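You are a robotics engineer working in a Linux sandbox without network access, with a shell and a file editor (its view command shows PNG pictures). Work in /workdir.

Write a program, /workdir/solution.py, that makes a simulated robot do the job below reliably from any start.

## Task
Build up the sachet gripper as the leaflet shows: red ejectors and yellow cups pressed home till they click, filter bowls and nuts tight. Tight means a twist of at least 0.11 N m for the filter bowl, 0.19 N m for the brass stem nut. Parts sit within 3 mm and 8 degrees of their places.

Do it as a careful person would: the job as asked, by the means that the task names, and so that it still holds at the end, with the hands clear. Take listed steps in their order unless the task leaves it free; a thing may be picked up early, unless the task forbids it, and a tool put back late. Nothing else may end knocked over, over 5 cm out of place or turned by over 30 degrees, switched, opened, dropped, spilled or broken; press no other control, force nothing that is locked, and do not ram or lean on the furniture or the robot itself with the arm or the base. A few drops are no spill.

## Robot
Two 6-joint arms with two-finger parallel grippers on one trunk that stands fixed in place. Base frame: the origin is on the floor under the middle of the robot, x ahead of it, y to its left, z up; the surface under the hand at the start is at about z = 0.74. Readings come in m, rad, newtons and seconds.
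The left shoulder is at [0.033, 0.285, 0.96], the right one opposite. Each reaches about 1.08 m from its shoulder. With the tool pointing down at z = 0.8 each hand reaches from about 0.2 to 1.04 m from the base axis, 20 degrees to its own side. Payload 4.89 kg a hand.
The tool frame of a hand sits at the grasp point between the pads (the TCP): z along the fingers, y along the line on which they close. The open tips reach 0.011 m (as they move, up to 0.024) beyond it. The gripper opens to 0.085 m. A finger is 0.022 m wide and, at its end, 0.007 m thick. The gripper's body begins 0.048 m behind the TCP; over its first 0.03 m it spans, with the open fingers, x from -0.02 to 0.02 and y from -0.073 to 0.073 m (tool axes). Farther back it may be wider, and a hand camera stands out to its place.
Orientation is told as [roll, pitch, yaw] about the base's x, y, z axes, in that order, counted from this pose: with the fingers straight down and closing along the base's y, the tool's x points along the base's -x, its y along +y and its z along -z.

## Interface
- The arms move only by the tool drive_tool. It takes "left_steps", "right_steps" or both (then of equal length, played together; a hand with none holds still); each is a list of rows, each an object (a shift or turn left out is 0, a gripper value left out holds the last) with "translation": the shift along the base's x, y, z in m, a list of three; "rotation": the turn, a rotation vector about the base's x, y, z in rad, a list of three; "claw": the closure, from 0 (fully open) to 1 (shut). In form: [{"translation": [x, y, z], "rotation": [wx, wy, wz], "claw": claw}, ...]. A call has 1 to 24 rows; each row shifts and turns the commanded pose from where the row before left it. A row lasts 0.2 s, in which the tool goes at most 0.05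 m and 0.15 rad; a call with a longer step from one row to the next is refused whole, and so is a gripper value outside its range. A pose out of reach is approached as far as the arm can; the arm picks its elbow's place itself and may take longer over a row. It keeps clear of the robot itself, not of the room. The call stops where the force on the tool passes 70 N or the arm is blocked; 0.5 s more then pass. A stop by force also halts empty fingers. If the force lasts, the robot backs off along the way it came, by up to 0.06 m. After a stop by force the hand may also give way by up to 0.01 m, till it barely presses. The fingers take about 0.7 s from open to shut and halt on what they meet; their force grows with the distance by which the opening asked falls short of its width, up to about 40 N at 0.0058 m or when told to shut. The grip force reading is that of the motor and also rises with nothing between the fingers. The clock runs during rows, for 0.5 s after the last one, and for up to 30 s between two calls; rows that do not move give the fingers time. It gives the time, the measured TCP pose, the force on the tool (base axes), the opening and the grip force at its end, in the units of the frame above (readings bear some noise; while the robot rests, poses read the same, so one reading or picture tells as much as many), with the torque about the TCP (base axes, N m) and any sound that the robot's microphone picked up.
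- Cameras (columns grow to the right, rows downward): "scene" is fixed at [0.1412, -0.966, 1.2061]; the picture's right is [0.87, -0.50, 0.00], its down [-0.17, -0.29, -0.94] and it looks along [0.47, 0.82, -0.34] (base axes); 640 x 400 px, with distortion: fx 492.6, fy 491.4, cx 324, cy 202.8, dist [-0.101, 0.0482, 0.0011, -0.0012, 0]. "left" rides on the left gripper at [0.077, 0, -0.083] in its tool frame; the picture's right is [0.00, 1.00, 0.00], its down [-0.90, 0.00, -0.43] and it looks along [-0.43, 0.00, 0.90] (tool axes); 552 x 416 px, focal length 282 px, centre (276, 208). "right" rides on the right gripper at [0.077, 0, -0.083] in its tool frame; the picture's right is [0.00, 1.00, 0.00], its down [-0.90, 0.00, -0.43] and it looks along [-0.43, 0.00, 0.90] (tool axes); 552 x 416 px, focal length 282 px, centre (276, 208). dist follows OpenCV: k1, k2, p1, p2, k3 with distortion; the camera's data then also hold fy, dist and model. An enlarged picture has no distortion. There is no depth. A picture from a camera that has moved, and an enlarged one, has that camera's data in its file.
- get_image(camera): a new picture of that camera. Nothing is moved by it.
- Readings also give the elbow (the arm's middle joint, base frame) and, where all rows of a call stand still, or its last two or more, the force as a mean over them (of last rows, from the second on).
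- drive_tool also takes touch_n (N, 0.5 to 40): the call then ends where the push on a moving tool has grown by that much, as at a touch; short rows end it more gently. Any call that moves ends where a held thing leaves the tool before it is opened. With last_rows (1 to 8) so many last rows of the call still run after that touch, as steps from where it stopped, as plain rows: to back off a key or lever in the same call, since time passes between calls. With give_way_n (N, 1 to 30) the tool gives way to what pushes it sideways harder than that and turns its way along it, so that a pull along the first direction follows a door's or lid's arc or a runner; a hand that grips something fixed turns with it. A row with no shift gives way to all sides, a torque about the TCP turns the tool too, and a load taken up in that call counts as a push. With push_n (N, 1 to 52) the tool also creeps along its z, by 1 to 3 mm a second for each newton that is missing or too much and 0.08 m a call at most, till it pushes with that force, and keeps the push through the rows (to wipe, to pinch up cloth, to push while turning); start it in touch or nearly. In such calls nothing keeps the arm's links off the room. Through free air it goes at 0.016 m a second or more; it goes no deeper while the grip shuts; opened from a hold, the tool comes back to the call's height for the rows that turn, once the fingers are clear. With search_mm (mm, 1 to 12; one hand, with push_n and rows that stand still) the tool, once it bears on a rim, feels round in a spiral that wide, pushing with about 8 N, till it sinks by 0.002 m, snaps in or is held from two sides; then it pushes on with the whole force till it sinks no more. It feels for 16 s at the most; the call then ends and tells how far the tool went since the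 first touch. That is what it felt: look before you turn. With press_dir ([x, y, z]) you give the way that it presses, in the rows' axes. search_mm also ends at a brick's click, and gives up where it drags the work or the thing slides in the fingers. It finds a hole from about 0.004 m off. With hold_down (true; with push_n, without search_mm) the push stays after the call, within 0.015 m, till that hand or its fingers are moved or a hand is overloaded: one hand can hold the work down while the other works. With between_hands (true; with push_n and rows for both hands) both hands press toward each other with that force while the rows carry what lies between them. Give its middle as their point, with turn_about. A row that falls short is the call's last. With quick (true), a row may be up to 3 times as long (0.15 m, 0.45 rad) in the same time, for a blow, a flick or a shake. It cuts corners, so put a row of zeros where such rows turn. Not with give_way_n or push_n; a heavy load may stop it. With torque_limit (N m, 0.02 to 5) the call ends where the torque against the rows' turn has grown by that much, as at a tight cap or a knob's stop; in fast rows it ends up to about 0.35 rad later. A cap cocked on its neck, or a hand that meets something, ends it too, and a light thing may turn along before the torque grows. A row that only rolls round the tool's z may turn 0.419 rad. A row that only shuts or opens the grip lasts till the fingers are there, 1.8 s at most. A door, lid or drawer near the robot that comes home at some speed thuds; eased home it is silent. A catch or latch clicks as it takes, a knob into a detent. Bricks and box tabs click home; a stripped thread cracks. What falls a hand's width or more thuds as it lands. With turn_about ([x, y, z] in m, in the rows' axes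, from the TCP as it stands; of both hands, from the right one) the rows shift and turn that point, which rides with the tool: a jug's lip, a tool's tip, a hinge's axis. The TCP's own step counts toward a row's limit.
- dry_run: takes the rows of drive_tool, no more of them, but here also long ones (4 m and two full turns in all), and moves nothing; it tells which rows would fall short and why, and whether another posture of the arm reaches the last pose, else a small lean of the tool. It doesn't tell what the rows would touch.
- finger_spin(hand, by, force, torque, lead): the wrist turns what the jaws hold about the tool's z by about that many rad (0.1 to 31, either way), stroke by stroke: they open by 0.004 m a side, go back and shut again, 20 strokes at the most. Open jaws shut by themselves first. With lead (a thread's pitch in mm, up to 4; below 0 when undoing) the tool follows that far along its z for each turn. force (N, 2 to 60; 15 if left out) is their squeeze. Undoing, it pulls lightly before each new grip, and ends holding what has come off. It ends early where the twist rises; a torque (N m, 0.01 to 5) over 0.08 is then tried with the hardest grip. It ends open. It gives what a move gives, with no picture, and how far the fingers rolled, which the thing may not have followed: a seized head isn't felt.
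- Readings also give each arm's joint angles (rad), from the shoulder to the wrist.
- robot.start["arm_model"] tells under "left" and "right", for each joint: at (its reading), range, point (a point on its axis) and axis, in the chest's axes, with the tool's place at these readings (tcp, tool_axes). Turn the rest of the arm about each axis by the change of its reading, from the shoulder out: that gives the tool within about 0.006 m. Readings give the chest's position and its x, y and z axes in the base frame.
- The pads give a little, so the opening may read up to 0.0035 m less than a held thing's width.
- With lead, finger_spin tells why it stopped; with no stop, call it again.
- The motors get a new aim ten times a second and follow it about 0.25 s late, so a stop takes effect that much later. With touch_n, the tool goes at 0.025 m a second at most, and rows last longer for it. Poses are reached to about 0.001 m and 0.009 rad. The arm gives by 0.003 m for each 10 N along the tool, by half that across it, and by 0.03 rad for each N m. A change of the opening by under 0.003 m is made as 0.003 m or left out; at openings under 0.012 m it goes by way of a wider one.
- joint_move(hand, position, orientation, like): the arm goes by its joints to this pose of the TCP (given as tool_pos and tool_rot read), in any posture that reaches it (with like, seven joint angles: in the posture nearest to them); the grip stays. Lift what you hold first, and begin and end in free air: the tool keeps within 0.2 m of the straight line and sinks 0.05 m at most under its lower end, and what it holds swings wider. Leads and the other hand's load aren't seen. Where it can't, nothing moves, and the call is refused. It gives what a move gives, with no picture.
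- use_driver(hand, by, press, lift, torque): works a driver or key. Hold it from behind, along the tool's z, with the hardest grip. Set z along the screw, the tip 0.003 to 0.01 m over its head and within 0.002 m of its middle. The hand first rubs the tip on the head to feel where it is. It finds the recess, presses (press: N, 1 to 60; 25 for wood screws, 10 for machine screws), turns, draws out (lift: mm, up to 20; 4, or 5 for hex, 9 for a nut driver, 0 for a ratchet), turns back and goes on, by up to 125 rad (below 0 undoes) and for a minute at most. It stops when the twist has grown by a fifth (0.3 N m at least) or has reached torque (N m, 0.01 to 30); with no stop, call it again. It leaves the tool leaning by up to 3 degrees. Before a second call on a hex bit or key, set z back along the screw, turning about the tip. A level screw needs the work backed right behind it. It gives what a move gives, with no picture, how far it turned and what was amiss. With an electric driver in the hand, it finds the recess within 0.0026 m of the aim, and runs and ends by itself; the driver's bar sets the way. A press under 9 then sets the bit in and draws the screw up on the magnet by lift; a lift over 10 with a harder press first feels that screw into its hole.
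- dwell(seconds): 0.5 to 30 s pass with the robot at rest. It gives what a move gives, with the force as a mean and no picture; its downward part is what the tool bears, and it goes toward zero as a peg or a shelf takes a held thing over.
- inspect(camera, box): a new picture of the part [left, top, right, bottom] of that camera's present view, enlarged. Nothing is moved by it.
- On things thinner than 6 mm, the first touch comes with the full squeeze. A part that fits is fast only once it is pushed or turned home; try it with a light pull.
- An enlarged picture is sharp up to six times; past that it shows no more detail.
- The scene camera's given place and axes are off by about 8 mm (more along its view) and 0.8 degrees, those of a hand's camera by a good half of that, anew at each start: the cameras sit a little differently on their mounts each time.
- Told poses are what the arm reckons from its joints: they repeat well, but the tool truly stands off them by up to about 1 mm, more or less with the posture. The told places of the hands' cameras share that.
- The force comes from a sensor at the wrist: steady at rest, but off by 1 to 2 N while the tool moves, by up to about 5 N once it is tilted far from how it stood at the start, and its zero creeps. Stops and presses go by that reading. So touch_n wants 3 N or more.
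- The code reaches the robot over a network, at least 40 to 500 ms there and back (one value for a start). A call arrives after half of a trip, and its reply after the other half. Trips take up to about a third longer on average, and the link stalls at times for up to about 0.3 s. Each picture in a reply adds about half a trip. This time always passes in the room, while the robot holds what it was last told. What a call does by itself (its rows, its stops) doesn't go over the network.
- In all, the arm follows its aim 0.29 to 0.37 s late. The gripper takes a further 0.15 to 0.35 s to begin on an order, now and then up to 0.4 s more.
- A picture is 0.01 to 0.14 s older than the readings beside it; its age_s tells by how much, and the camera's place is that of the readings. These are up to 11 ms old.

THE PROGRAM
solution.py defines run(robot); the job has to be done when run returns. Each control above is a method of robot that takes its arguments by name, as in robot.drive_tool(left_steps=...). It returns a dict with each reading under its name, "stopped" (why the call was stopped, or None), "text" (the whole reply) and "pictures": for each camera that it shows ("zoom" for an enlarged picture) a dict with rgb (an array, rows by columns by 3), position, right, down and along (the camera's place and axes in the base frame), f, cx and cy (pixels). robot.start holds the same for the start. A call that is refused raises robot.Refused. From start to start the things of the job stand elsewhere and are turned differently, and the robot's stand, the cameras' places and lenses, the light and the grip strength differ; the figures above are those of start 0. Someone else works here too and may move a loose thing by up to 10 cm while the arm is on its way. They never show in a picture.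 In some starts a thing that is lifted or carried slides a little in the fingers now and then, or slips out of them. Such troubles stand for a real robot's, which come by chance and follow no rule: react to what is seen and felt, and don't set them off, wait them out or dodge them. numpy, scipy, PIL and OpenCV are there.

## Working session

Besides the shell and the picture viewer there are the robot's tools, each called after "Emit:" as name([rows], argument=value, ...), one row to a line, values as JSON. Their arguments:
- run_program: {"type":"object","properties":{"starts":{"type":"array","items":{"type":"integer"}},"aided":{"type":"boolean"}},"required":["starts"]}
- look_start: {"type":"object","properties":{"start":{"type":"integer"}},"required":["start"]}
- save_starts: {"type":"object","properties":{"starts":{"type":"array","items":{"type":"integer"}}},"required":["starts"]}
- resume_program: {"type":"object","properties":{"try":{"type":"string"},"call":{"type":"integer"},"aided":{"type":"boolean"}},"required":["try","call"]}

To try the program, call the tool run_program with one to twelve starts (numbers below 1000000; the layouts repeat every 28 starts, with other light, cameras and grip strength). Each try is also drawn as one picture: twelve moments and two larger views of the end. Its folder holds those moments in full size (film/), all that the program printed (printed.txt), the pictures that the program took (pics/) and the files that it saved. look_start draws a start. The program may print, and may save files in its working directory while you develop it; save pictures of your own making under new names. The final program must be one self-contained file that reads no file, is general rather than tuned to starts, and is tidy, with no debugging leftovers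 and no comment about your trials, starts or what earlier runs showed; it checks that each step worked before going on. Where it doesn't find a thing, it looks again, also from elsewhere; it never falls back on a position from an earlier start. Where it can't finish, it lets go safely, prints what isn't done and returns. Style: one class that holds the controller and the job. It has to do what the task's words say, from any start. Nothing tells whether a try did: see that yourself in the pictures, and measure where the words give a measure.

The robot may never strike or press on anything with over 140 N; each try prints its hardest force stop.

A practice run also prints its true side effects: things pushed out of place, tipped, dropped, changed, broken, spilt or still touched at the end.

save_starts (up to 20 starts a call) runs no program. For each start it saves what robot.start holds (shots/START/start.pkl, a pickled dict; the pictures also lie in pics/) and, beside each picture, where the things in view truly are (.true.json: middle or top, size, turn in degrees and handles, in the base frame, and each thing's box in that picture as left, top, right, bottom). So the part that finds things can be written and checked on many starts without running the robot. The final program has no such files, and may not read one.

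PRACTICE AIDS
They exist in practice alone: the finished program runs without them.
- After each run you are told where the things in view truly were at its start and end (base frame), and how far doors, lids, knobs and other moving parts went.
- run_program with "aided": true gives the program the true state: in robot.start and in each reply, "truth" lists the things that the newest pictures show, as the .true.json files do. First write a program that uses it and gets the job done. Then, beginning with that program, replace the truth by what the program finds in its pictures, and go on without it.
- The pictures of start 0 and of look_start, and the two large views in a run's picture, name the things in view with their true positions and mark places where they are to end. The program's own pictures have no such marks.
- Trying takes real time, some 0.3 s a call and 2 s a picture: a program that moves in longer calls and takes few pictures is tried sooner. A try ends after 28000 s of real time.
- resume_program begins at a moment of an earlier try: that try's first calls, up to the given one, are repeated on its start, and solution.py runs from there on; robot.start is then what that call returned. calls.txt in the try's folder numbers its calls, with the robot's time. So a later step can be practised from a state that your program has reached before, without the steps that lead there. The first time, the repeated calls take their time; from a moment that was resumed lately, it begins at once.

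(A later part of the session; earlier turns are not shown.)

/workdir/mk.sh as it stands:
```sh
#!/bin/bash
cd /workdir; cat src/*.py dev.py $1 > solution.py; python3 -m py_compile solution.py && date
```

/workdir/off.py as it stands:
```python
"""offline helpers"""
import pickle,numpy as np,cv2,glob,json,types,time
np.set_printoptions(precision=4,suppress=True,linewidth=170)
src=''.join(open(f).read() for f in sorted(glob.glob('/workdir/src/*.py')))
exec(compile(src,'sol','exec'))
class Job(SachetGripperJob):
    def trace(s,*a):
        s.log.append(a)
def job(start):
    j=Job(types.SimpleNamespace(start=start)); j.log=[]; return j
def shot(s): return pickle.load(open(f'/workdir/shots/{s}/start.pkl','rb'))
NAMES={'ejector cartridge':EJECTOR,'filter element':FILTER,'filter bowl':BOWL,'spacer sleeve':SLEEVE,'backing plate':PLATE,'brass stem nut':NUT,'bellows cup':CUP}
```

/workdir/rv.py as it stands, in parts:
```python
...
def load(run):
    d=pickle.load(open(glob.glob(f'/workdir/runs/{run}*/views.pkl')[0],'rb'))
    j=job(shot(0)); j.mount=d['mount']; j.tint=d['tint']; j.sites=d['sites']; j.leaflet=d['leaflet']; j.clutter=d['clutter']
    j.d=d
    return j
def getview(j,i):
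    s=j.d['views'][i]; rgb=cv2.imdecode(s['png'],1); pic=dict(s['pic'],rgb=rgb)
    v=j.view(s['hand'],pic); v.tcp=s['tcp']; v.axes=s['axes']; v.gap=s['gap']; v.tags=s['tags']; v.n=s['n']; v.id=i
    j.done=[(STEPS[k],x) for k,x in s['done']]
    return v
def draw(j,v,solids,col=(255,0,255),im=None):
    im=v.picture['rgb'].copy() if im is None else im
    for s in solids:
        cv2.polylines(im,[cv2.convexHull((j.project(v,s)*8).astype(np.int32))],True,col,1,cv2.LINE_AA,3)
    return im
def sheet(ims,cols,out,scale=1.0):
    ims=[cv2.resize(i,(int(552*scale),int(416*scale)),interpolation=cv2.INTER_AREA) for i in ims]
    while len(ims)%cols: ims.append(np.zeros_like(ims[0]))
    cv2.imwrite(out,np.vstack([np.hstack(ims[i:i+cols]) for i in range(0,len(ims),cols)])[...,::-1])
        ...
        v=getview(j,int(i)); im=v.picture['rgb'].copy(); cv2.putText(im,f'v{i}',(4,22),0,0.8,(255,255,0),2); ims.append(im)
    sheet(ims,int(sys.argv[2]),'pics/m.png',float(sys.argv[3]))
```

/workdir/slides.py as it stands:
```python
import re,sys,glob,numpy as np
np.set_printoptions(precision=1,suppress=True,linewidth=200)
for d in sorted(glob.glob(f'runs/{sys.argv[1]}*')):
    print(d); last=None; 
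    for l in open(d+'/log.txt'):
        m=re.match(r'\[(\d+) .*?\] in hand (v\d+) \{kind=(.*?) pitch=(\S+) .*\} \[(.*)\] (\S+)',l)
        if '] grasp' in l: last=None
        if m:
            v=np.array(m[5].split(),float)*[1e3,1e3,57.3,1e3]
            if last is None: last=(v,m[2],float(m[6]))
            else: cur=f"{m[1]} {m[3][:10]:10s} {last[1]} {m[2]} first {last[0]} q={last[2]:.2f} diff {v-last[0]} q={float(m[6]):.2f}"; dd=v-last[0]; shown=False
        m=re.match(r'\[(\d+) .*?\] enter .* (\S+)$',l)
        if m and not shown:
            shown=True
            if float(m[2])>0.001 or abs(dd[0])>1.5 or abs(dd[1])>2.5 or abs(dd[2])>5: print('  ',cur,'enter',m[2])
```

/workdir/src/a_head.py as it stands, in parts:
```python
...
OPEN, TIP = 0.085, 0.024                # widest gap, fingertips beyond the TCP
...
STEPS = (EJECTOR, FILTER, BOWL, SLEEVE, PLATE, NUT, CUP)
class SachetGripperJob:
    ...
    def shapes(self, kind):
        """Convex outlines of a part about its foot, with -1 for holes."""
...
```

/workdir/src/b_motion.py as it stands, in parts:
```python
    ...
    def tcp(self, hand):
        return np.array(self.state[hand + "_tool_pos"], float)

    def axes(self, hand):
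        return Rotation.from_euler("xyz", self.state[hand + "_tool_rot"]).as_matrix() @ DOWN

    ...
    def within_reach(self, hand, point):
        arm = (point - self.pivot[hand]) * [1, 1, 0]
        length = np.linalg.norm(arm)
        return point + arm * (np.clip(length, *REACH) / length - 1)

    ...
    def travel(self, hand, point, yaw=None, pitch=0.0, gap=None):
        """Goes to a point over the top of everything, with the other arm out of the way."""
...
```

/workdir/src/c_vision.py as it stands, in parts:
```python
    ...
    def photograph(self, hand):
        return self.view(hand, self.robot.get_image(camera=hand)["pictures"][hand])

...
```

```bash
cd /workdir && cat > t6.py <<'EOF'
from rv import *
ims=[]
for run,pairs in (('011_start1',[(33,34),(48,49)]),('011_start11',[(75,76)]),('011_start13',[(76,77),(86,87),(114,115)]),('011_start5',[(23,24),(81,82),(118,119)])):
    j=load(run+'/..' if 0 else run) if run!='011_start1' else None
    d=pickle.load(open(f'runs/{run}/views.pkl','rb')); j=job(shot(0)); j.mount=d['mount']; j.tint=d['tint']; j.sites=d['sites']; j.d=d
    for pr in pairs:
        for i in pr:
            v=getview(j,i); t=v.tags[0]; k=STEPS[t['kind']]
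            im=draw(j,v,[s@(v.axes@t['axes']).T+v.tcp+v.axes@t['foot'] for s,_ in j.shapes(k)])
            cv2.putText(im,f'{run[4:]} v{i}',(4,22),0,0.8,(255,255,0),2); ims.append(im)
sheet(ims,6,'pics/m.png',0.55)
EOF
python3 t6.py; sed -i "s#glob.glob(f'/workdir/runs/{run}\*/views.pkl')\[0\]#(glob.glob(f'/workdir/runs/{run}/views.pkl') or glob.glob(f'/workdir/runs/{run}*/views.pkl'))[0]#" rv.py
```

```text
(no output)
```

View /workdir/pics/m.png

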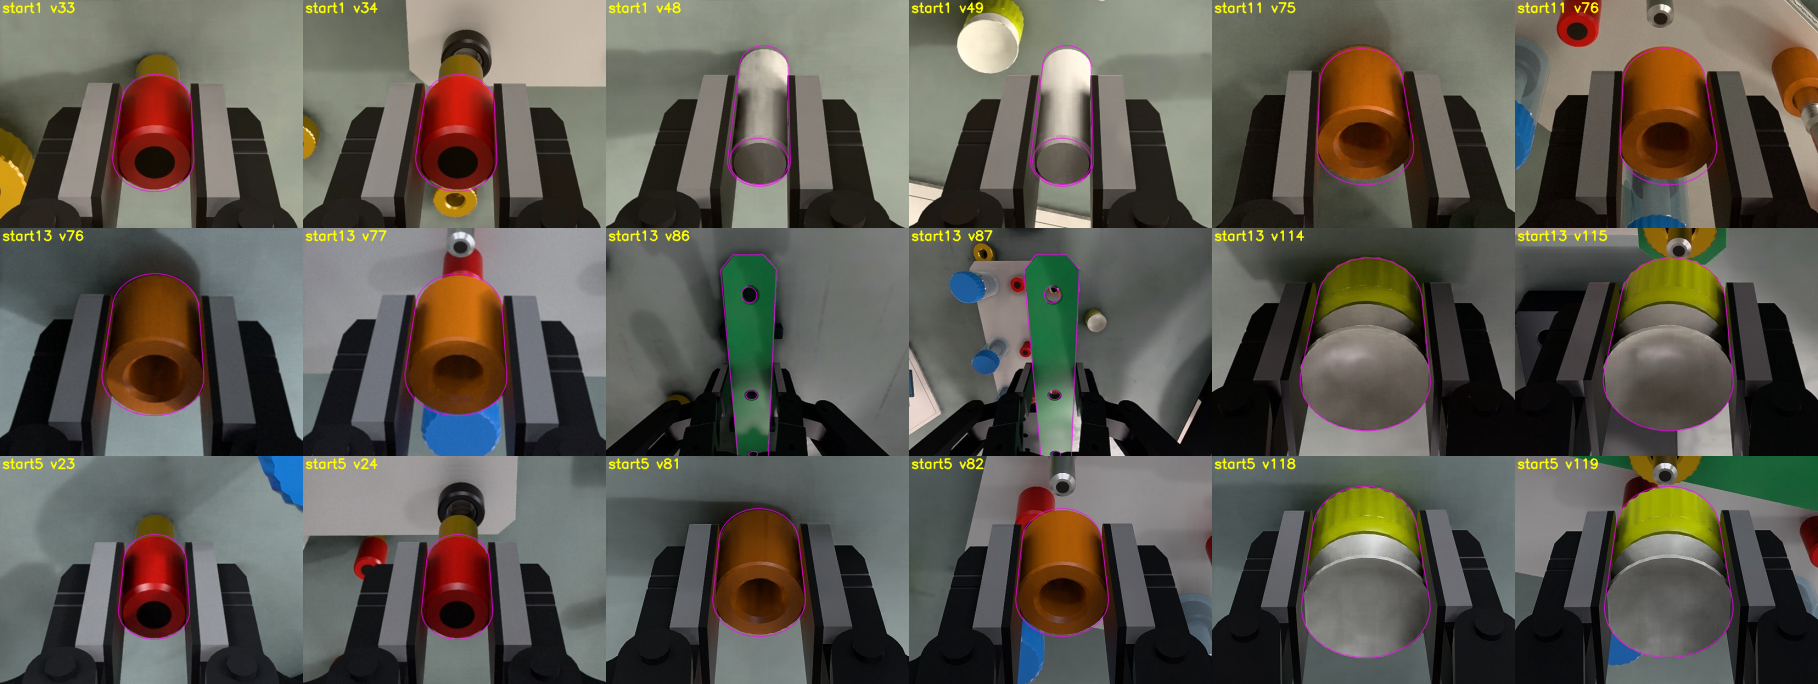

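```bash
cd /workdir && cat > x_stat.py <<'EOF'
def TEST(j):
    j.run()
    if len(j.done) < 19 and j.load is not None:
        hand = j.load.hand; a = j.load.source; b = j.tcp(hand)
        for p in (a, (a + b) / 2, b):
            for z in (1.03, 0.93):
                j.travel(hand, j.within_reach(hand, np.r_[p[:2], z]), gap=OPEN); j.photograph(hand)
EOF
./mk.sh x_stat.py
```

```text
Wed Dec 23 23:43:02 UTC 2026
```

Emit:
run_program(starts=[28,29,30,31,32,34,35,36,37,38,40,41])

```text
start 28: the program ran to its end; ended at 1073 s after 511 calls; force stops 0; side effects: none; picture: runs/012_start28/film.png
truly, at the start (base frame, m): filter element middle [0.716, 0.156, 0.758], turned -35.0 degrees; spacer sleeve middle [0.477, 0.112, 0.751], turned -51.0 degrees; filter element middle [0.723, 0.043, 0.758], turned 69.0 degrees; spacer sleeve middle [0.529, 0.108, 0.751], turned -44.0 degrees; filter element middle [0.746, 0.083, 0.758], turned 13.0 degrees; spacer sleeve middle [0.812, -0.148, 0.751], turned -143.0 degrees; backing plate middle [0.58, -0.355, 0.756], turned -100.0 degrees; ejector cartridge middle [0.691, 0.222, 0.758], turned 68.0 degrees; filter bowl middle [0.765, -0.031, 0.765], turned -16.0 degrees; brass stem nut middle [0.728, -0.272, 0.747], turned 123.0 degrees; bellows cup middle [0.685, -0.551, 0.755], turned 22.0 degrees; ejector cartridge middle [0.529, -0.208, 0.758], turned -106.0 degrees; filter bowl middle [0.465, -0.112, 0.765], turned 67.0 degrees; brass stem nut middle [0.475, -0.202, 0.747], turned 19.0 degrees; bellows cup middle [0.846, -0.501, 0.755], turned 0.0 degrees; ejector cartridge middle [0.574, 0.056, 0.758], turned -159.0 degrees
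truly, at the end (base frame, m): filter element middle [0.67, -0.065, 0.813], turned -35.0 degrees; spacer sleeve middle [0.586, -0.15, 0.806], turned -151.0 degrees; filter element middle [0.67, -0.15, 0.813], turned 74.0 degrees; spacer sleeve middle [0.586, -0.066, 0.806], turned -48.0 degrees; filter element middle [0.67, -0.235, 0.813], turned 7.0 degrees; spacer sleeve middle [0.586, -0.235, 0.806], turned -149.0 degrees; backing plate middle [0.586, -0.15, 0.821], turned -90.0 degrees; ejector cartridge middle [0.628, -0.065, 0.797], turned 69.0 degrees; filter bowl middle [0.67, -0.065, 0.82], turned -38.0 degrees; brass stem nut middle [0.586, -0.15, 0.832], turned 103.0 degrees; bellows cup middle [0.586, -0.235, 0.856], turned 23.0 degrees; ejector cartridge middle [0.628, -0.235, 0.797], turned -96.0 degrees; filter bowl middle [0.67, -0.235, 0.82], turned 68.0 degrees; brass stem nut middle [0.586, -0.065, 0.832], turned 4.0 degrees; bellows cup middle [0.586, -0.065, 0.856], turned -2.0 degrees; filter bowl middle [0.67, -0.15, 0.82], turned 78.0 degrees
done 19

start 29: the program ran to its end; ended at 132 s after 105 calls; force stops 0; side effects: none; picture: runs/012_start29/film.png
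truly, at the start (base frame, m): filter element middle [0.695, 0.238, 0.758], turned 68.0 degrees; spacer sleeve middle [0.292, 0.045, 0.751], turned -30.0 degrees; filter element middle [0.723, -0.07, 0.758], turned -7.0 degrees; spacer sleeve middle [0.422, -0.075, 0.751], turned -166.0 degrees; filter element middle [0.66, 0.314, 0.758], turned 133.0 degrees; spacer sleeve middle [0.549, 0.07, 0.751], turned 14.0 degrees; backing plate middle [0.436, -0.292, 0.756], turned -72.0 degrees; ejector cartridge middle [0.654, 0.101, 0.758], turned -64.0 degrees; filter bowl middle [0.444, 0.083, 0.765], turned -124.0 degrees; brass stem nut middle [0.692, -0.143, 0.747], turned -115.0 degrees; bellows cup middle [0.536, -0.468, 0.755], turned -105.0 degrees; ejector cartridge middle [0.279, 0.188, 0.758], turned 67.0 degrees; filter bowl middle [0.629, 0.153, 0.765], turned 17.0 degrees; brass stem nut middle [0.6, -0.254, 0.747], turned -75.0 degrees; bellows cup middle [0.635, 0.01, 0.755], turned 6.0 degrees; ejector cartridge middle [0.666, -0.098, 0.758], turned -164.0 degrees
truly, at the end (base frame, m): filter element middle [0.695, 0.238, 0.758], turned 68.0 degrees; spacer sleeve middle [0.292, 0.045, 0.751], turned -30.0 degrees; filter element middle [0.723, -0.07, 0.758], turned -7.0 degrees; spacer sleeve middle [0.422, -0.075, 0.751], turned -166.0 degrees; filter element middle [0.66, 0.314, 0.758], turned 133.0 degrees; spacer sleeve middle [0.549, 0.07, 0.751], turned 14.0 degrees; backing plate middle [0.436, -0.292, 0.756], turned -72.0 degrees; ejector cartridge middle [0.528, 0.035, 0.797], turned -34.0 degrees; filter bowl middle [0.444, 0.083, 0.765], turned -124.0 degrees; brass stem nut middle [0.692, -0.143, 0.747], turned -115.0 degrees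; bellows cup middle [0.536, -0.468, 0.755], turned -105.0 degrees; ejector cartridge middle [0.279, 0.188, 0.758], turned 67.0 degrees; filter bowl middle [0.629, 0.153, 0.765], turned 17.0 degrees; brass stem nut middle [0.6, -0.254, 0.747], turned -75.0 degrees; bellows cup middle [0.635, 0.01, 0.755], turned 6.0 degrees; ejector cartridge middle [0.685, -0.085, 0.748], turned 125.0 degrees
Stopped: lost it
done 1

start 30: the program ran to its end; ended at 101 s after 83 calls; force stops 0; side effects: none; picture: runs/012_start30/film.png
truly, at the start (base frame, m): filter element middle [0.746, 0.298, 0.758], turned -102.0 degrees; spacer sleeve middle [0.747, 0.186, 0.751], turned -94.0 degrees; filter element middle [0.514, 0.245, 0.758], turned 146.0 degrees; spacer sleeve middle [0.481, 0.031, 0.751], turned -91.0 degrees; filter element middle [0.748, 0.337, 0.758], turned 55.0 degrees; spacer sleeve middle [0.492, -0.181, 0.751], turned -68.0 degrees; backing plate middle [0.626, -0.272, 0.756], turned -73.0 degrees; ejector cartridge middle [0.381, 0.202, 0.758], turned 111.0 degrees; filter bowl middle [0.721, 0.071, 0.765], turned -3.0 degrees; brass stem nut middle [0.774, -0.093, 0.747], turned -17.0 degrees; bellows cup middle [0.783, -0.217, 0.755], turned 91.0 degrees; ejector cartridge middle [0.63, 0.405, 0.758], turned -59.0 degrees; filter bowl middle [0.806, 0.081, 0.765], turned 21.0 degrees; brass stem nut middle [0.715, -0.25, 0.747], turned -109.0 degrees; bellows cup middle [0.393, -0.162, 0.755], turned -170.0 degrees; ejector cartridge middle [0.444, -0.04, 0.758], turned 7.0 degrees
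truly, at the end (base frame, m): filter element middle [0.746, 0.298, 0.758], turned -102.0 degrees; spacer sleeve middle [0.747, 0.186, 0.751], turned -94.0 degrees; filter element middle [0.514, 0.245, 0.758], turned 146.0 degrees; spacer sleeve middle [0.481, 0.031, 0.751], turned -91.0 degrees; filter element middle [0.748, 0.337, 0.758], turned 55.0 degrees; spacer sleeve middle [0.492, -0.181, 0.751], turned -68.0 degrees; backing plate middle [0.626, -0.272, 0.756], turned -73.0 degrees; ejector cartridge middle [0.372, 0.218, 0.748], turned 32.0 degrees; filter bowl middle [0.721, 0.071, 0.765], turned -3.0 degrees; brass stem nut middle [0.774, -0.093, 0.747], turned -17.0 degrees; bellows cup middle [0.783, -0.217, 0.755], turned 91.0 degrees; ejector cartridge middle [0.63, 0.405, 0.758], turned -59.0 degrees; filter bowl middle [0.806, 0.081, 0.765], turned 21.0 degrees; brass stem nut middle [0.715, -0.25, 0.747], turned -109.0 degrees; bellows cup middle [0.393, -0.162, 0.755], turned -170.0 degrees; ejector cartridge middle [0.444, -0.04, 0.758], turned 7.0 degrees
Stopped: lost it
done 0

start 31: the program ran to its end; ended at 895 s after 526 calls; force stops 0; side effects: none; picture: runs/012_start31/film.png
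truly, at the start (base frame, m): filter element middle [0.628, 0.32, 0.758], turned -40.0 degrees; spacer sleeve middle [0.719, 0.131, 0.751], turned -178.0 degrees; filter element middle [0.338, 0.296, 0.758], turned 0.0 degrees; spacer sleeve middle [0.439, -0.06, 0.751], turned 58.0 degrees; filter element middle [0.718, -0.075, 0.758], turned 61.0 degrees; spacer sleeve middle [0.359, -0.086, 0.751], turned -33.0 degrees; backing plate middle [0.465, -0.329, 0.756], turned -91.0 degrees; ejector cartridge middle [0.683, 0.125, 0.758], turned 18.0 degrees; filter bowl middle [0.303, 0.07, 0.765], turned -137.0 degrees; brass stem nut middle [0.247, -0.145, 0.747], turned -142.0 degrees; bellows cup middle [0.407, -0.144, 0.755], turned 40.0 degrees; ejector cartridge middle [0.607, 0.029, 0.758], turned -142.0 degrees; filter bowl middle [0.636, -0.057, 0.765], turned -86.0 degrees; brass stem nut middle [0.702, -0.385, 0.747], turned -96.0 degrees; bellows cup middle [0.573, -0.352, 0.755], turned 28.0 degrees; ejector cartridge middle [0.341, 0.005, 0.758], turned 6.0 degrees
truly, at the end (base frame, m): filter element middle [0.57, -0.05, 0.813], turned 0.0 degrees; filter element middle [0.57, -0.136, 0.813], turned 64.0 degrees; spacer sleeve middle [0.486, -0.136, 0.806], turned -99.0 degrees; backing plate middle [0.486, -0.05, 0.821], turned -90.0 degrees; ejector cartridge middle [0.528, 0.035, 0.797], turned 49.0 degrees; filter bowl middle [0.57, -0.05, 0.82], turned -136.0 degrees; brass stem nut middle [0.486, 0.035, 0.832], turned -156.0 degrees; bellows cup middle [0.486, -0.05, 0.856], turned 36.0 degrees; ejector cartridge middle [0.528, -0.05, 0.797], turned -142.0 degrees; filter bowl middle [0.57, -0.135, 0.82], turned -86.0 degrees; brass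 stem nut middle [0.486, -0.135, 0.832], turned -112.0 degrees; bellows cup middle [0.486, -0.135, 0.856], turned 22.0 degrees; ejector cartridge middle [0.528, -0.135, 0.797], turned 6.0 degrees; brass stem nut middle [0.486, -0.05, 0.832], turned -6.0 degrees; bellows cup middle [0.486, 0.035, 0.856], turned -97.0 degrees; tie rod nut middle [0.453, -0.54, 0.751], turned -90.0 degrees
done 19

start 32: the program ran to its end; ended at 927 s after 512 calls; force stops 0; side effects: none; picture: runs/012_start32/film.png
truly, at the start (base frame, m): filter element middle [0.788, -0.135, 0.758], turned -97.0 degrees; spacer sleeve middle [0.744, 0.139, 0.751], turned 1.0 degrees; filter element middle [0.46, -0.022, 0.758], turned -67.0 degrees; spacer sleeve middle [0.442, 0.203, 0.751], turned 1.0 degrees; filter element middle [0.377, -0.013, 0.758], turned -57.0 degrees; spacer sleeve middle [0.552, 0.322, 0.751], turned 89.0 degrees; backing plate middle [0.556, -0.35, 0.756], turned -90.0 degrees; ejector cartridge middle [0.525, -0.009, 0.758], turned 67.0 degrees; filter bowl middle [0.711, -0.026, 0.765], turned -60.0 degrees; brass stem nut middle [0.492, -0.354, 0.747], turned -104.0 degrees; bellows cup middle [0.452, -0.149, 0.755], turned 86.0 degrees; ejector cartridge middle [0.539, -0.13, 0.758], turned 37.0 degrees; filter bowl middle [0.479, -0.074, 0.765], turned 81.0 degrees; brass stem nut middle [0.664, -0.29, 0.747], turned -27.0 degrees; bellows cup middle [0.737, -0.361, 0.755], turned -56.0 degrees; ejector cartridge middle [0.696, 0.361, 0.758], turned -126.0 degrees
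truly, at the end (base frame, m): filter element middle [0.67, -0.185, 0.813], turned -93.0 degrees; spacer sleeve middle [0.586, -0.185, 0.806], turned -14.0 degrees; spacer sleeve middle [0.586, -0.1, 0.806], turned 51.0 degrees; spacer sleeve middle [0.586, -0.015, 0.806], turned 44.0 degrees; backing plate middle [0.586, -0.1, 0.821], turned -90.0 degrees; ejector cartridge middle [0.628, -0.1, 0.797], turned 67.0 degrees; filter bowl middle [0.67, -0.1, 0.82], turned -72.0 degrees; brass stem nut middle [0.586, -0.185, 0.832], turned -119.0 degrees; bellows cup middle [0.452, -0.149, 0.755], turned 86.0 degrees; ejector cartridge middle [0.628, -0.185, 0.797], turned 27.0 degrees; filter bowl middle [0.67, -0.185, 0.82], turned 63.0 degrees; brass stem nut middle [0.586, -0.1, 0.832], turned 47.0 degrees; bellows cup middle [0.737, -0.361, 0.755], turned -56.0 degrees; ejector cartridge middle [0.628, -0.015, 0.797], turned -97.0 degrees; filter bowl middle [0.67, -0.015, 0.82], turned -180.0 degrees; brass stem nut middle [0.734, -0.111, 0.747], turned 110.0 degrees
Stopped: too many failed tries with a stem nut
done 15

start 34: the program ran to its end; ended at 1069 s after 542 calls; force stops 0; side effects: none; picture: runs/012_start34/film.png
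truly, at the start (base frame, m): filter element middle [0.438, 0.061, 0.758], turned 116.0 degrees; spacer sleeve middle [0.508, -0.03, 0.751], turned -60.0 degrees; filter element middle [0.713, -0.154, 0.758], turned -60.0 degrees; spacer sleeve middle [0.577, -0.073, 0.751], turned -70.0 degrees; filter element middle [0.381, -0.017, 0.758], turned 140.0 degrees; spacer sleeve middle [0.751, -0.176, 0.751], turned -123.0 degrees; backing plate middle [0.484, -0.42, 0.756], turned -105.0 degrees; ejector cartridge middle [0.526, 0.159, 0.758], turned -11.0 degrees; filter bowl middle [0.47, -0.204, 0.765], turned 4.0 degrees; brass stem nut middle [0.443, -0.154, 0.747], turned -16.0 degrees; bellows cup middle [0.692, -0.2, 0.755], turned -65.0 degrees; ejector cartridge middle [0.672, -0.025, 0.758], turned 71.0 degrees; filter bowl middle [0.513, 0.226, 0.765], turned -106.0 degrees; brass stem nut middle [0.751, -0.339, 0.747], turned -7.0 degrees; bellows cup middle [0.592, -0.611, 0.755], turned 4.0 degrees; ejector cartridge middle [0.498, -0.278, 0.758], turned 68.0 degrees
truly, at the end (base frame, m): filter element middle [0.62, -0.115, 0.813], turned 118.0 degrees; spacer sleeve middle [0.536, -0.115, 0.806], turned -55.0 degrees; filter element middle [0.62, -0.201, 0.813], turned -65.0 degrees; spacer sleeve middle [0.536, -0.2, 0.806], turned -9.0 degrees; filter element middle [0.62, -0.285, 0.813], turned 145.0 degrees; spacer sleeve middle [0.536, -0.285, 0.806], turned -117.0 degrees; backing plate middle [0.536, -0.2, 0.821], turned -90.0 degrees; ejector cartridge middle [0.578, -0.115, 0.797], turned 10.0 degrees; filter bowl middle [0.62, -0.285, 0.82], turned -1.0 degrees; brass stem nut middle [0.536, -0.115, 0.832], turned -34.0 degrees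; bellows cup middle [0.536, -0.115, 0.856], turned -66.0 degrees; ejector cartridge middle [0.578, -0.2, 0.797], turned 96.0 degrees; filter bowl middle [0.62, -0.115, 0.82], turned -106.0 degrees; brass stem nut middle [0.536, -0.2, 0.832], turned -33.0 degrees; bellows cup middle [0.536, -0.285, 0.856], turned 0.0 degrees; filter bowl middle [0.62, -0.2, 0.82], turned 62.0 degrees
done 19

start 35: the program ran to its end; ended at 150 s after 123 calls; force stops 0; side effects: none; picture: runs/012_start35/film.png
truly, at the start (base frame, m): filter element middle [0.625, -0.112, 0.758], turned -114.0 degrees; spacer sleeve middle [0.66, 0.142, 0.751], turned 30.0 degrees; filter element middle [0.503, -0.028, 0.758], turned -148.0 degrees; spacer sleeve middle [0.562, -0.007, 0.751], turned -48.0 degrees; filter element middle [0.694, 0.061, 0.758], turned -164.0 degrees; spacer sleeve middle [0.63, 0.002, 0.751], turned -134.0 degrees; backing plate middle [0.437, -0.411, 0.756], turned -67.0 degrees; ejector cartridge middle [0.412, -0.101, 0.758], turned -158.0 degrees; filter bowl middle [0.724, 0.106, 0.765], turned -64.0 degrees; brass stem nut middle [0.713, -0.193, 0.747], turned -35.0 degrees; bellows cup middle [0.62, -0.344, 0.755], turned -40.0 degrees; ejector cartridge middle [0.637, -0.249, 0.758], turned -173.0 degrees; filter bowl middle [0.611, -0.072, 0.765], turned -78.0 degrees; brass stem nut middle [0.5, -0.273, 0.747], turned -98.0 degrees; bellows cup middle [0.668, -0.403, 0.755], turned -173.0 degrees; ejector cartridge middle [0.706, -0.115, 0.758], turned -24.0 degrees
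truly, at the end (base frame, m): filter element middle [0.625, -0.112, 0.758], turned -114.0 degrees; spacer sleeve middle [0.66, 0.142, 0.751], turned 30.0 degrees; filter element middle [0.503, -0.028, 0.758], turned -148.0 degrees; spacer sleeve middle [0.562, -0.007, 0.751], turned -48.0 degrees; filter element middle [0.694, 0.061, 0.758], turned -164.0 degrees; spacer sleeve middle [0.63, 0.002, 0.751], turned -134.0 degrees; backing plate middle [0.437, -0.411, 0.756], turned -67.0 degrees; ejector cartridge middle [0.528, -0.065, 0.797], turned -158.0 degrees; filter bowl middle [0.724, 0.106, 0.765], turned -64.0 degrees; brass stem nut middle [0.713, -0.193, 0.747], turned -35.0 degrees; bellows cup middle [0.62, -0.344, 0.755], turned -40.0 degrees; ejector cartridge middle [0.528, -0.235, 0.797], turned -132.0 degrees; filter bowl middle [0.611, -0.072, 0.765], turned -78.0 degrees; brass stem nut middle [0.5, -0.273, 0.747], turned -98.0 degrees; bellows cup middle [0.668, -0.403, 0.755], turned -173.0 degrees; ejector cartridge middle [0.49, -0.138, 0.803], turned -114.0 degrees
Stopped: lost it
done 2

start 36: the program ran to its end; ended at 905 s after 514 calls; force stops 0; side effects: none; picture: runs/012_start36/film.png
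truly, at the start (base frame, m): filter element middle [0.82, 0.254, 0.758], turned -174.0 degrees; spacer sleeve middle [0.751, 0.113, 0.751], turned -15.0 degrees; filter element middle [0.675, -0.254, 0.758], turned 167.0 degrees; spacer sleeve middle [0.489, -0.034, 0.751], turned 11.0 degrees; filter element middle [0.661, 0.041, 0.758], turned 18.0 degrees; spacer sleeve middle [0.748, -0.161, 0.751], turned 80.0 degrees; backing plate middle [0.543, -0.311, 0.756], turned -86.0 degrees; ejector cartridge middle [0.497, 0.216, 0.758], turned -134.0 degrees; filter bowl middle [0.437, 0.011, 0.765], turned -138.0 degrees; brass stem nut middle [0.721, -0.045, 0.747], turned -69.0 degrees; bellows cup middle [0.786, -0.387, 0.755], turned -167.0 degrees; ejector cartridge middle [0.74, 0.153, 0.758], turned -96.0 degrees; filter bowl middle [0.529, -0.078, 0.765], turned -11.0 degrees; brass stem nut middle [0.857, -0.401, 0.747], turned -3.0 degrees; bellows cup middle [0.765, -0.237, 0.755], turned 68.0 degrees; ejector cartridge middle [0.82, 0.2, 0.758], turned -150.0 degrees
truly, at the end (base frame, m): filter element middle [0.67, -0.015, 0.813], turned -174.0 degrees; spacer sleeve middle [0.586, -0.015, 0.806], turned -10.0 degrees; filter element middle [0.67, -0.185, 0.813], turned 172.0 degrees; spacer sleeve middle [0.586, -0.1, 0.806], turned -78.0 degrees; filter element middle [0.67, -0.1, 0.813], turned 18.0 degrees; spacer sleeve middle [0.586, -0.185, 0.806], turned 55.0 degrees; backing plate middle [0.586, -0.1, 0.821], turned -90.0 degrees; ejector cartridge middle [0.628, -0.015, 0.797], turned -134.0 degrees; filter bowl middle [0.67, -0.1, 0.82], turned -143.0 degrees; brass stem nut middle [0.586, -0.015, 0.832], turned -75.0 degrees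; bellows cup middle [0.586, -0.185, 0.856], turned -171.0 degrees; ejector cartridge middle [0.628, -0.1, 0.797], turned -86.0 degrees; filter bowl middle [0.67, -0.185, 0.82], turned -11.0 degrees; brass stem nut middle [0.586, -0.1, 0.832], turned -48.0 degrees; bellows cup middle [0.586, -0.015, 0.856], turned 71.0 degrees; ejector cartridge middle [0.628, -0.185, 0.797], turned -120.0 degrees
done 19

start 37: the program ran to its end; ended at 903 s after 467 calls; force stops 0; side effects: none; picture: runs/012_start37/film.png
truly, at the start (base frame, m): filter element middle [0.757, 0.071, 0.758], turned 121.0 degrees; spacer sleeve middle [0.49, -0.162, 0.751], turned 115.0 degrees; filter element middle [0.75, -0.048, 0.758], turned -169.0 degrees; spacer sleeve middle [0.383, 0.12, 0.751], turned 34.0 degrees; filter element middle [0.499, 0.2, 0.758], turned -99.0 degrees; spacer sleeve middle [0.645, 0.187, 0.751], turned -155.0 degrees; backing plate middle [0.533, -0.526, 0.756], turned -109.0 degrees; ejector cartridge middle [0.492, 0.047, 0.758], turned 51.0 degrees; filter bowl middle [0.722, -0.185, 0.765], turned -117.0 degrees; brass stem nut middle [0.443, -0.178, 0.747], turned -156.0 degrees; bellows cup middle [0.752, -0.455, 0.755], turned -117.0 degrees; ejector cartridge middle [0.733, -0.104, 0.758], turned 19.0 degrees; filter bowl middle [0.84, 0.061, 0.765], turned -166.0 degrees; brass stem nut middle [0.421, -0.441, 0.747], turned -45.0 degrees; bellows cup middle [0.436, -0.266, 0.755], turned 176.0 degrees; ejector cartridge middle [0.678, -0.093, 0.758], turned 142.0 degrees
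truly, at the end (base frame, m): filter element middle [0.62, -0.25, 0.813], turned 120.0 degrees; filter element middle [0.62, -0.335, 0.813], turned -169.0 degrees; filter element middle [0.62, -0.165, 0.813], turned -99.0 degrees; spacer sleeve middle [0.536, -0.165, 0.806], turned 159.0 degrees; backing plate middle [0.536, -0.25, 0.821], turned -90.0 degrees; ejector cartridge middle [0.578, -0.165, 0.797], turned 52.0 degrees; filter bowl middle [0.62, -0.335, 0.82], turned -111.0 degrees; brass stem nut middle [0.536, -0.165, 0.832], turned -171.0 degrees; bellows cup middle [0.752, -0.455, 0.755], turned -117.0 degrees; ejector cartridge middle [0.578, -0.335, 0.797], turned 10.0 degrees; filter bowl middle [0.62, -0.25, 0.82], turned -180.0 degrees; brass stem nut middle [0.536, -0.335, 0.832], turned -65.0 degrees; bellows cup middle [0.479, -0.231, 0.755], turned 179.0 degrees; ejector cartridge middle [0.578, -0.25, 0.797], turned 157.0 degrees; filter bowl middle [0.62, -0.165, 0.82], turned 144.0 degrees; brass stem nut middle [0.536, -0.25, 0.832], turned 56.0 degrees
Stopped: lost it
done 16

start 38: the program ran to its end; ended at 879 s after 516 calls; force stops 0; side effects: none; picture: runs/012_start38/film.png
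truly, at the start (base frame, m): filter element middle [0.73, 0.302, 0.758], turned -139.0 degrees; spacer sleeve middle [0.504, 0.023, 0.751], turned -74.0 degrees; filter element middle [0.723, 0.184, 0.758], turned 166.0 degrees; spacer sleeve middle [0.68, -0.133, 0.751], turned 99.0 degrees; filter element middle [0.727, 0.064, 0.758], turned -58.0 degrees; spacer sleeve middle [0.837, 0.225, 0.751], turned 72.0 degrees; backing plate middle [0.501, -0.304, 0.756], turned -95.0 degrees; ejector cartridge middle [0.591, 0.319, 0.758], turned 1.0 degrees; filter bowl middle [0.455, 0.228, 0.765], turned 4.0 degrees; brass stem nut middle [0.677, -0.399, 0.747], turned -82.0 degrees; bellows cup middle [0.657, -0.188, 0.755], turned -42.0 degrees; ejector cartridge middle [0.645, 0.022, 0.758], turned 154.0 degrees; filter bowl middle [0.481, 0.133, 0.765], turned -76.0 degrees; brass stem nut middle [0.467, -0.101, 0.747], turned -93.0 degrees; bellows cup middle [0.769, -0.165, 0.755], turned 6.0 degrees; ejector cartridge middle [0.405, -0.044, 0.758], turned 129.0 degrees
truly, at the end (base frame, m): spacer sleeve middle [0.536, -0.016, 0.806], turned -59.0 degrees; filter element middle [0.62, -0.1, 0.813], turned 171.0 degrees; spacer sleeve middle [0.535, -0.185, 0.806], turned 99.0 degrees; filter element middle [0.62, -0.185, 0.813], turned -63.0 degrees; spacer sleeve middle [0.536, -0.101, 0.806], turned -58.0 degrees; backing plate middle [0.536, -0.1, 0.821], turned -90.0 degrees; filter bowl middle [0.62, -0.015, 0.82], turned 0.0 degrees; brass stem nut middle [0.536, -0.1, 0.832], turned -117.0 degrees; bellows cup middle [0.536, -0.185, 0.856], turned -43.0 degrees; filter bowl middle [0.62, -0.1, 0.82], turned -80.0 degrees; brass stem nut middle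 [0.536, -0.015, 0.832], turned -108.0 degrees; bellows cup middle [0.536, -0.015, 0.856], turned 3.0 degrees; ejector cartridge middle [0.578, -0.185, 0.797], turned 128.0 degrees; filter bowl middle [0.62, -0.185, 0.82], turned -122.0 degrees; brass stem nut middle [0.536, -0.185, 0.832], turned 171.0 degrees; bellows cup middle [0.536, -0.1, 0.856], turned -34.0 degrees
done 19

start 40: the program ran to its end; ended at 1009 s after 515 calls; force stops 0; side effects: none; picture: runs/012_start40/film.png
truly, at the start (base frame, m): filter element middle [0.707, 0.142, 0.758], turned 6.0 degrees; spacer sleeve middle [0.547, 0.292, 0.751], turned -20.0 degrees; filter element middle [0.593, 0.039, 0.758], turned 132.0 degrees; spacer sleeve middle [0.459, 0.202, 0.751], turned 129.0 degrees; filter element middle [0.673, 0.095, 0.758], turned 175.0 degrees; spacer sleeve middle [0.52, 0.044, 0.751], turned -50.0 degrees; backing plate middle [0.539, -0.369, 0.756], turned -88.0 degrees; ejector cartridge middle [0.365, 0.073, 0.758], turned 27.0 degrees; filter bowl middle [0.71, -0.03, 0.765], turned -55.0 degrees; brass stem nut middle [0.337, -0.306, 0.747], turned 133.0 degrees; bellows cup middle [0.753, -0.506, 0.755], turned 134.0 degrees; ejector cartridge middle [0.627, 0.333, 0.758], turned 22.0 degrees; filter bowl middle [0.355, 0.29, 0.765], turned 34.0 degrees; brass stem nut middle [0.696, -0.345, 0.747], turned 70.0 degrees; bellows cup middle [0.618, -0.386, 0.755], turned -76.0 degrees; ejector cartridge middle [0.347, -0.06, 0.758], turned 106.0 degrees
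truly, at the end (base frame, m): filter element middle [0.62, -0.185, 0.813], turned 6.0 degrees; spacer sleeve middle [0.537, -0.015, 0.806], turned -65.0 degrees; filter element middle [0.62, -0.1, 0.813], turned 131.0 degrees; spacer sleeve middle [0.536, -0.1, 0.806], turned -141.0 degrees; filter element middle [0.62, -0.015, 0.813], turned 175.0 degrees; spacer sleeve middle [0.536, -0.185, 0.806], turned -95.0 degrees; backing plate middle [0.536, -0.1, 0.821], turned -90.0 degrees; ejector cartridge middle [0.578, -0.1, 0.797], turned 41.0 degrees; filter bowl middle [0.62, -0.1, 0.82], turned -55.0 degrees; brass stem nut middle [0.536, -0.015, 0.832], turned 122.0 degrees; bellows cup middle [0.536, -0.1, 0.856], turned 141.0 degrees; ejector cartridge middle [0.578, -0.015, 0.797], turned 22.0 degrees; filter bowl middle [0.62, -0.015, 0.82], turned 16.0 degrees; brass stem nut middle [0.536, -0.185, 0.832], turned 49.0 degrees; bellows cup middle [0.536, -0.185, 0.856], turned -81.0 degrees; filter bowl middle [0.62, -0.185, 0.82], turned 81.0 degrees
done 19

start 41: the program ran to its end; ended at 924 s after 530 calls; force stops 0; side effects: none; picture: runs/012_start41/film.png
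truly, at the start (base frame, m): filter element middle [0.703, 0.057, 0.758], turned -155.0 degrees; spacer sleeve middle [0.386, -0.083, 0.751], turned -117.0 degrees; filter element middle [0.415, -0.271, 0.758], turned -43.0 degrees; spacer sleeve middle [0.651, 0.037, 0.751], turned -113.0 degrees; filter element middle [0.62, -0.053, 0.758], turned -172.0 degrees; spacer sleeve middle [0.689, 0.144, 0.751], turned 99.0 degrees; backing plate middle [0.529, -0.413, 0.756], turned -91.0 degrees; ejector cartridge middle [0.4, 0.195, 0.758], turned -91.0 degrees; filter bowl middle [0.408, -0.025, 0.765], turned -176.0 degrees; brass stem nut middle [0.606, -0.387, 0.747], turned -161.0 degrees; bellows cup middle [0.672, -0.027, 0.755], turned -116.0 degrees; ejector cartridge middle [0.599, -0.09, 0.758], turned -119.0 degrees; filter bowl middle [0.641, -0.14, 0.765], turned 4.0 degrees; brass stem nut middle [0.641, -0.523, 0.747], turned 118.0 degrees; bellows cup middle [0.425, -0.226, 0.755], turned -168.0 degrees; ejector cartridge middle [0.653, -0.078, 0.758], turned 112.0 degrees
truly, at the end (base frame, m): filter element middle [0.57, -0.115, 0.813], turned -149.0 degrees; spacer sleeve middle [0.486, -0.286, 0.806], turned -164.0 degrees; filter element middle [0.57, -0.286, 0.813], turned -44.0 degrees; filter element middle [0.57, -0.201, 0.813], turned -166.0 degrees; spacer sleeve middle [0.486, -0.115, 0.806], turned 89.0 degrees; backing plate middle [0.486, -0.2, 0.821], turned -90.0 degrees; ejector cartridge middle [0.528, -0.115, 0.797], turned -51.0 degrees; filter bowl middle [0.57, -0.115, 0.82], turned -172.0 degrees; brass stem nut middle [0.486, -0.2, 0.832], turned -146.0 degrees; bellows cup middle [0.486, -0.115, 0.856], turned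 -111.0 degrees; ejector cartridge middle [0.528, -0.2, 0.797], turned -149.0 degrees; filter bowl middle [0.57, -0.285, 0.82], turned 4.0 degrees; brass stem nut middle [0.486, -0.285, 0.832], turned 97.0 degrees; bellows cup middle [0.486, -0.2, 0.856], turned -163.0 degrees; ejector cartridge middle [0.528, -0.285, 0.797], turned 162.0 degrees; filter bowl middle [0.57, -0.2, 0.82], turned -32.0 degrees
done 19
```

```bash
cd /workdir; for d in runs/012*; do echo $d $(tail -n 1 $d/log.txt | cut -c1-200) $(cat $d/printed.txt); done; grep -E 'thud|left the tool|crack|Traceback|blocked' runs/012*/log.txt | cut -c1-260; python3 slides.py 012 | grep -v -E 'enter -?0.000|enter -0.00'
```

```text
runs/012_start28 [511 1073s] real 1284 done 19
runs/012_start29 [105 132s] real 182 Stopped: lost it done 1
runs/012_start30 [83 100s] real 131 Stopped: lost it done 0
runs/012_start31 [526 895s] real 1170 done 19
runs/012_start32 [512 927s] real 1169 Stopped: too many failed tries with a stem nut done 15
runs/012_start34 [542 1069s] real 1373 done 19
runs/012_start35 [123 150s] real 201 Stopped: lost it done 2
runs/012_start36 [514 905s] real 1134 done 19
runs/012_start37 [467 903s] real 1165 Stopped: lost it done 16
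runs/012_start38 [516 879s] real 1172 done 19
runs/012_start40 [515 1009s] real 1330 done 19
runs/012_start41 [530 924s] real 1187 done 19
runs/012_start29/log.txt:[89 116s]   . l n=5  p=[0.6645, -0.0989, 0.9279] r=[0.004, -0.004, 0.004] F=[0.1, -0.2, -0.8] Mz=-0.01 g=0.0/33.2 stopped in row 5 (left hand): the held thing left the tool; the commanded pose is now the measured one
runs/012_start30/log.txt:[67 82s]   . l n=5  p=[0.381, 0.2024, 0.9297] r=[0.002, 0.002, -0.346] F=[0.6, -0.1, -0.3] Mz=0.0 g=0.0/30.1 heard: thud; stopped in row 5 (left hand): the held thing left the tool; the commanded pose is now the measured one
runs/012_start35/log.txt:[108 136s]   . l n=4  p=[0.5276, -0.1499, 0.9299] r=[0.0, 0.002, 0.0] F=[0.6, 0.0, -0.2] Mz=0.0 g=0.0/26.3 stopped in row 4 (left hand): the held thing left the tool; the commanded pose is now the measured one
runs/012_start37/log.txt:[452 887s]   . r n=3  p=[0.5358, -0.1643, 0.9132] r=[0.003, 0.002, 0.26] F=[-0.5, 0.2, -0.8] Mz=0.01 g=0.0/25.2 heard: thud; stopped in row 3 (right hand): the held thing left the tool; the commanded pose is now the measured one
runs/012_start28
   88 ejector    v28 v29 first [-1.4  2.3  0.8 -0.3] q=0.89 diff [ 0.4 -1.  -3.9  0. ] q=0.92 enter 0.0024
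   183 filter bow v56 v57 first [-4.2  5.6 -0.4  0. ] q=0.98 diff [-0.3  0.1 -0.7  0.1] q=0.96 enter 0.0026
   277 spacer sle v71 v72 first [ 0.1  0.2 -3.  -0. ] q=0.94 diff [ 2.8 -3.9 -8.7 -0.2] q=1.00 enter 0.0378
runs/012_start29
   69 ejector    v23 v24 first [-2.1  2.  -3.2  0.3] q=0.91 diff [  4.4  -7.4 -12.2   0.3] q=0.99 enter 0.0027
runs/012_start30
runs/012_start31
   125 filter ele v38 v39 first [-0.1 -0.4 -1.2  0.2] q=0.49 diff [-0.8  0.9  0.9 -0.3] q=0.41 enter 0.0092
runs/012_start32
   69 ejector    v23 v24 first [  1.4  -3.5 -11.7  -0.1] q=0.96 diff [-1.7  3.1  4.1  0. ] q=0.94 enter 0.0025
   91 ejector    v28 v29 first [-0.6 -0.7 -7.8 -0. ] q=0.94 diff [ 0.4 -0.6 -0.8  0. ] q=0.91 enter 0.0024
   147 filter ele v43 v44 first [ 0.6 -2.1 -3.  -0.1] q=0.51 diff [-2.5  4.3  1.1  0. ] q=0.57 enter 0.009
   182 filter bow v53 v54 first [-4.3  5.  -0.8 -0.1] q=0.98 diff [ 0.3  0.2  1.  -0.1] q=0.94 enter 0.0012
   276 spacer sle v68 v69 first [ 0.6 -0.2 -3.9 -0.1] q=0.94 diff [-0.5  0.8 -0.3  0. ] q=0.97 enter 0.0373
   293 spacer sle v73 v74 first [ 2.  -2.3 -9.6 -0.1] q=0.95 diff [ 1.1 -1.6 -2.8 -0.1] q=0.99 enter 0.0348
runs/012_start34
   69 ejector    v23 v24 first [  0.6  -2.  -10.7  -1.2] q=0.95 diff [-0.2  0.5  0.9  0. ] q=0.95 enter 0.0024
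   90 ejector    v28 v29 first [  0.1  -2.2 -11.6  -1.1] q=0.97 diff [ 0.7 -1.1 -1.3  0. ] q=0.96 enter 0.0033
   144 filter ele v41 v42 first [-0.3  0.1 -3.2 -1.1] q=0.73 diff [-1.8  0.6  5.7  0. ] q=0.82 enter 0.009
   291 spacer sle v71 v72 first [ 1.  -1.4 -9.2 -1.1] q=0.95 diff [ 1.3 -1.5 -3.1  0. ] q=0.95 enter 0.0374
runs/012_start35
   70 ejector    v23 v24 first [-0.8 -0.4 -7.2  0. ] q=0.90 diff [ 0.2 -0.3 -0.6  0. ] q=0.90 enter 0.0025
runs/012_start36
   159 filter ele v48 v49 first [ 0.9 -1.7 -3.1  0.2] q=0.62 diff [-3.1  4.5  6.   0.2] q=0.70 enter 0.0
runs/012_start37
   107 ejector    v33 v34 first [-1.   0.  -6.3  0.2] q=0.93 diff [ 0.3 -0.5 -1.3  0. ] q=0.90 enter 0.0023
   283 spacer sle v73 v74 first [  1.9   1.  -17.7  -0.1] q=0.73 diff [ 0.9 -4.   7.1  0.1] q=0.96 enter 0.0
runs/012_start38
   69 ejector    v23 v24 first [-0.3 -1.5 -9.1 -0.3] q=0.96 diff [ 0.1 -0.2 -0.4  0. ] q=0.94 enter 0.0032
   286 spacer sle v73 v74 first [ 1.7 -2.1 -9.  -0.2] q=0.96 diff [-0.6  0.7  0.3  0. ] q=0.96 enter 0.0377
runs/012_start40
   106 ejector    v33 v34 first [-0.1 -1.  -8.1  0.3] q=0.94 diff [-0.2  0.2  0.3  0.1] q=0.91 enter 0.0025
   127 filter ele v38 v39 first [-0.8  0.6 -2.6  0.3] q=0.81 diff [ 2.  -3.6 -0.7  0.1] q=0.66 enter 0.0091
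   208 filter bow v58 v59 first [-3.8  4.9 -0.1  0.5] q=0.98 diff [ 0.2 -0.3 -0.1  0. ] q=0.99 enter 0.0028
   305 spacer sle v78 v79 first [ 1.8 -2.4 -8.1  0.4] q=0.97 diff [-2.5  3.2  4.9 -0.1] q=0.97 enter 0.0375
runs/012_start41
   139 filter ele v41 v42 first [-1.1  0.1  3.4 -0. ] q=0.36 diff [ 0.4  0.8 -3.5  0. ] q=0.48 enter 0.009
   281 spacer sle v71 v72 first [  2.5  -0.5 -20.    0. ] q=0.72 diff [-3.1  0.9 14.8 -0. ] q=0.93 enter 0.0375
```

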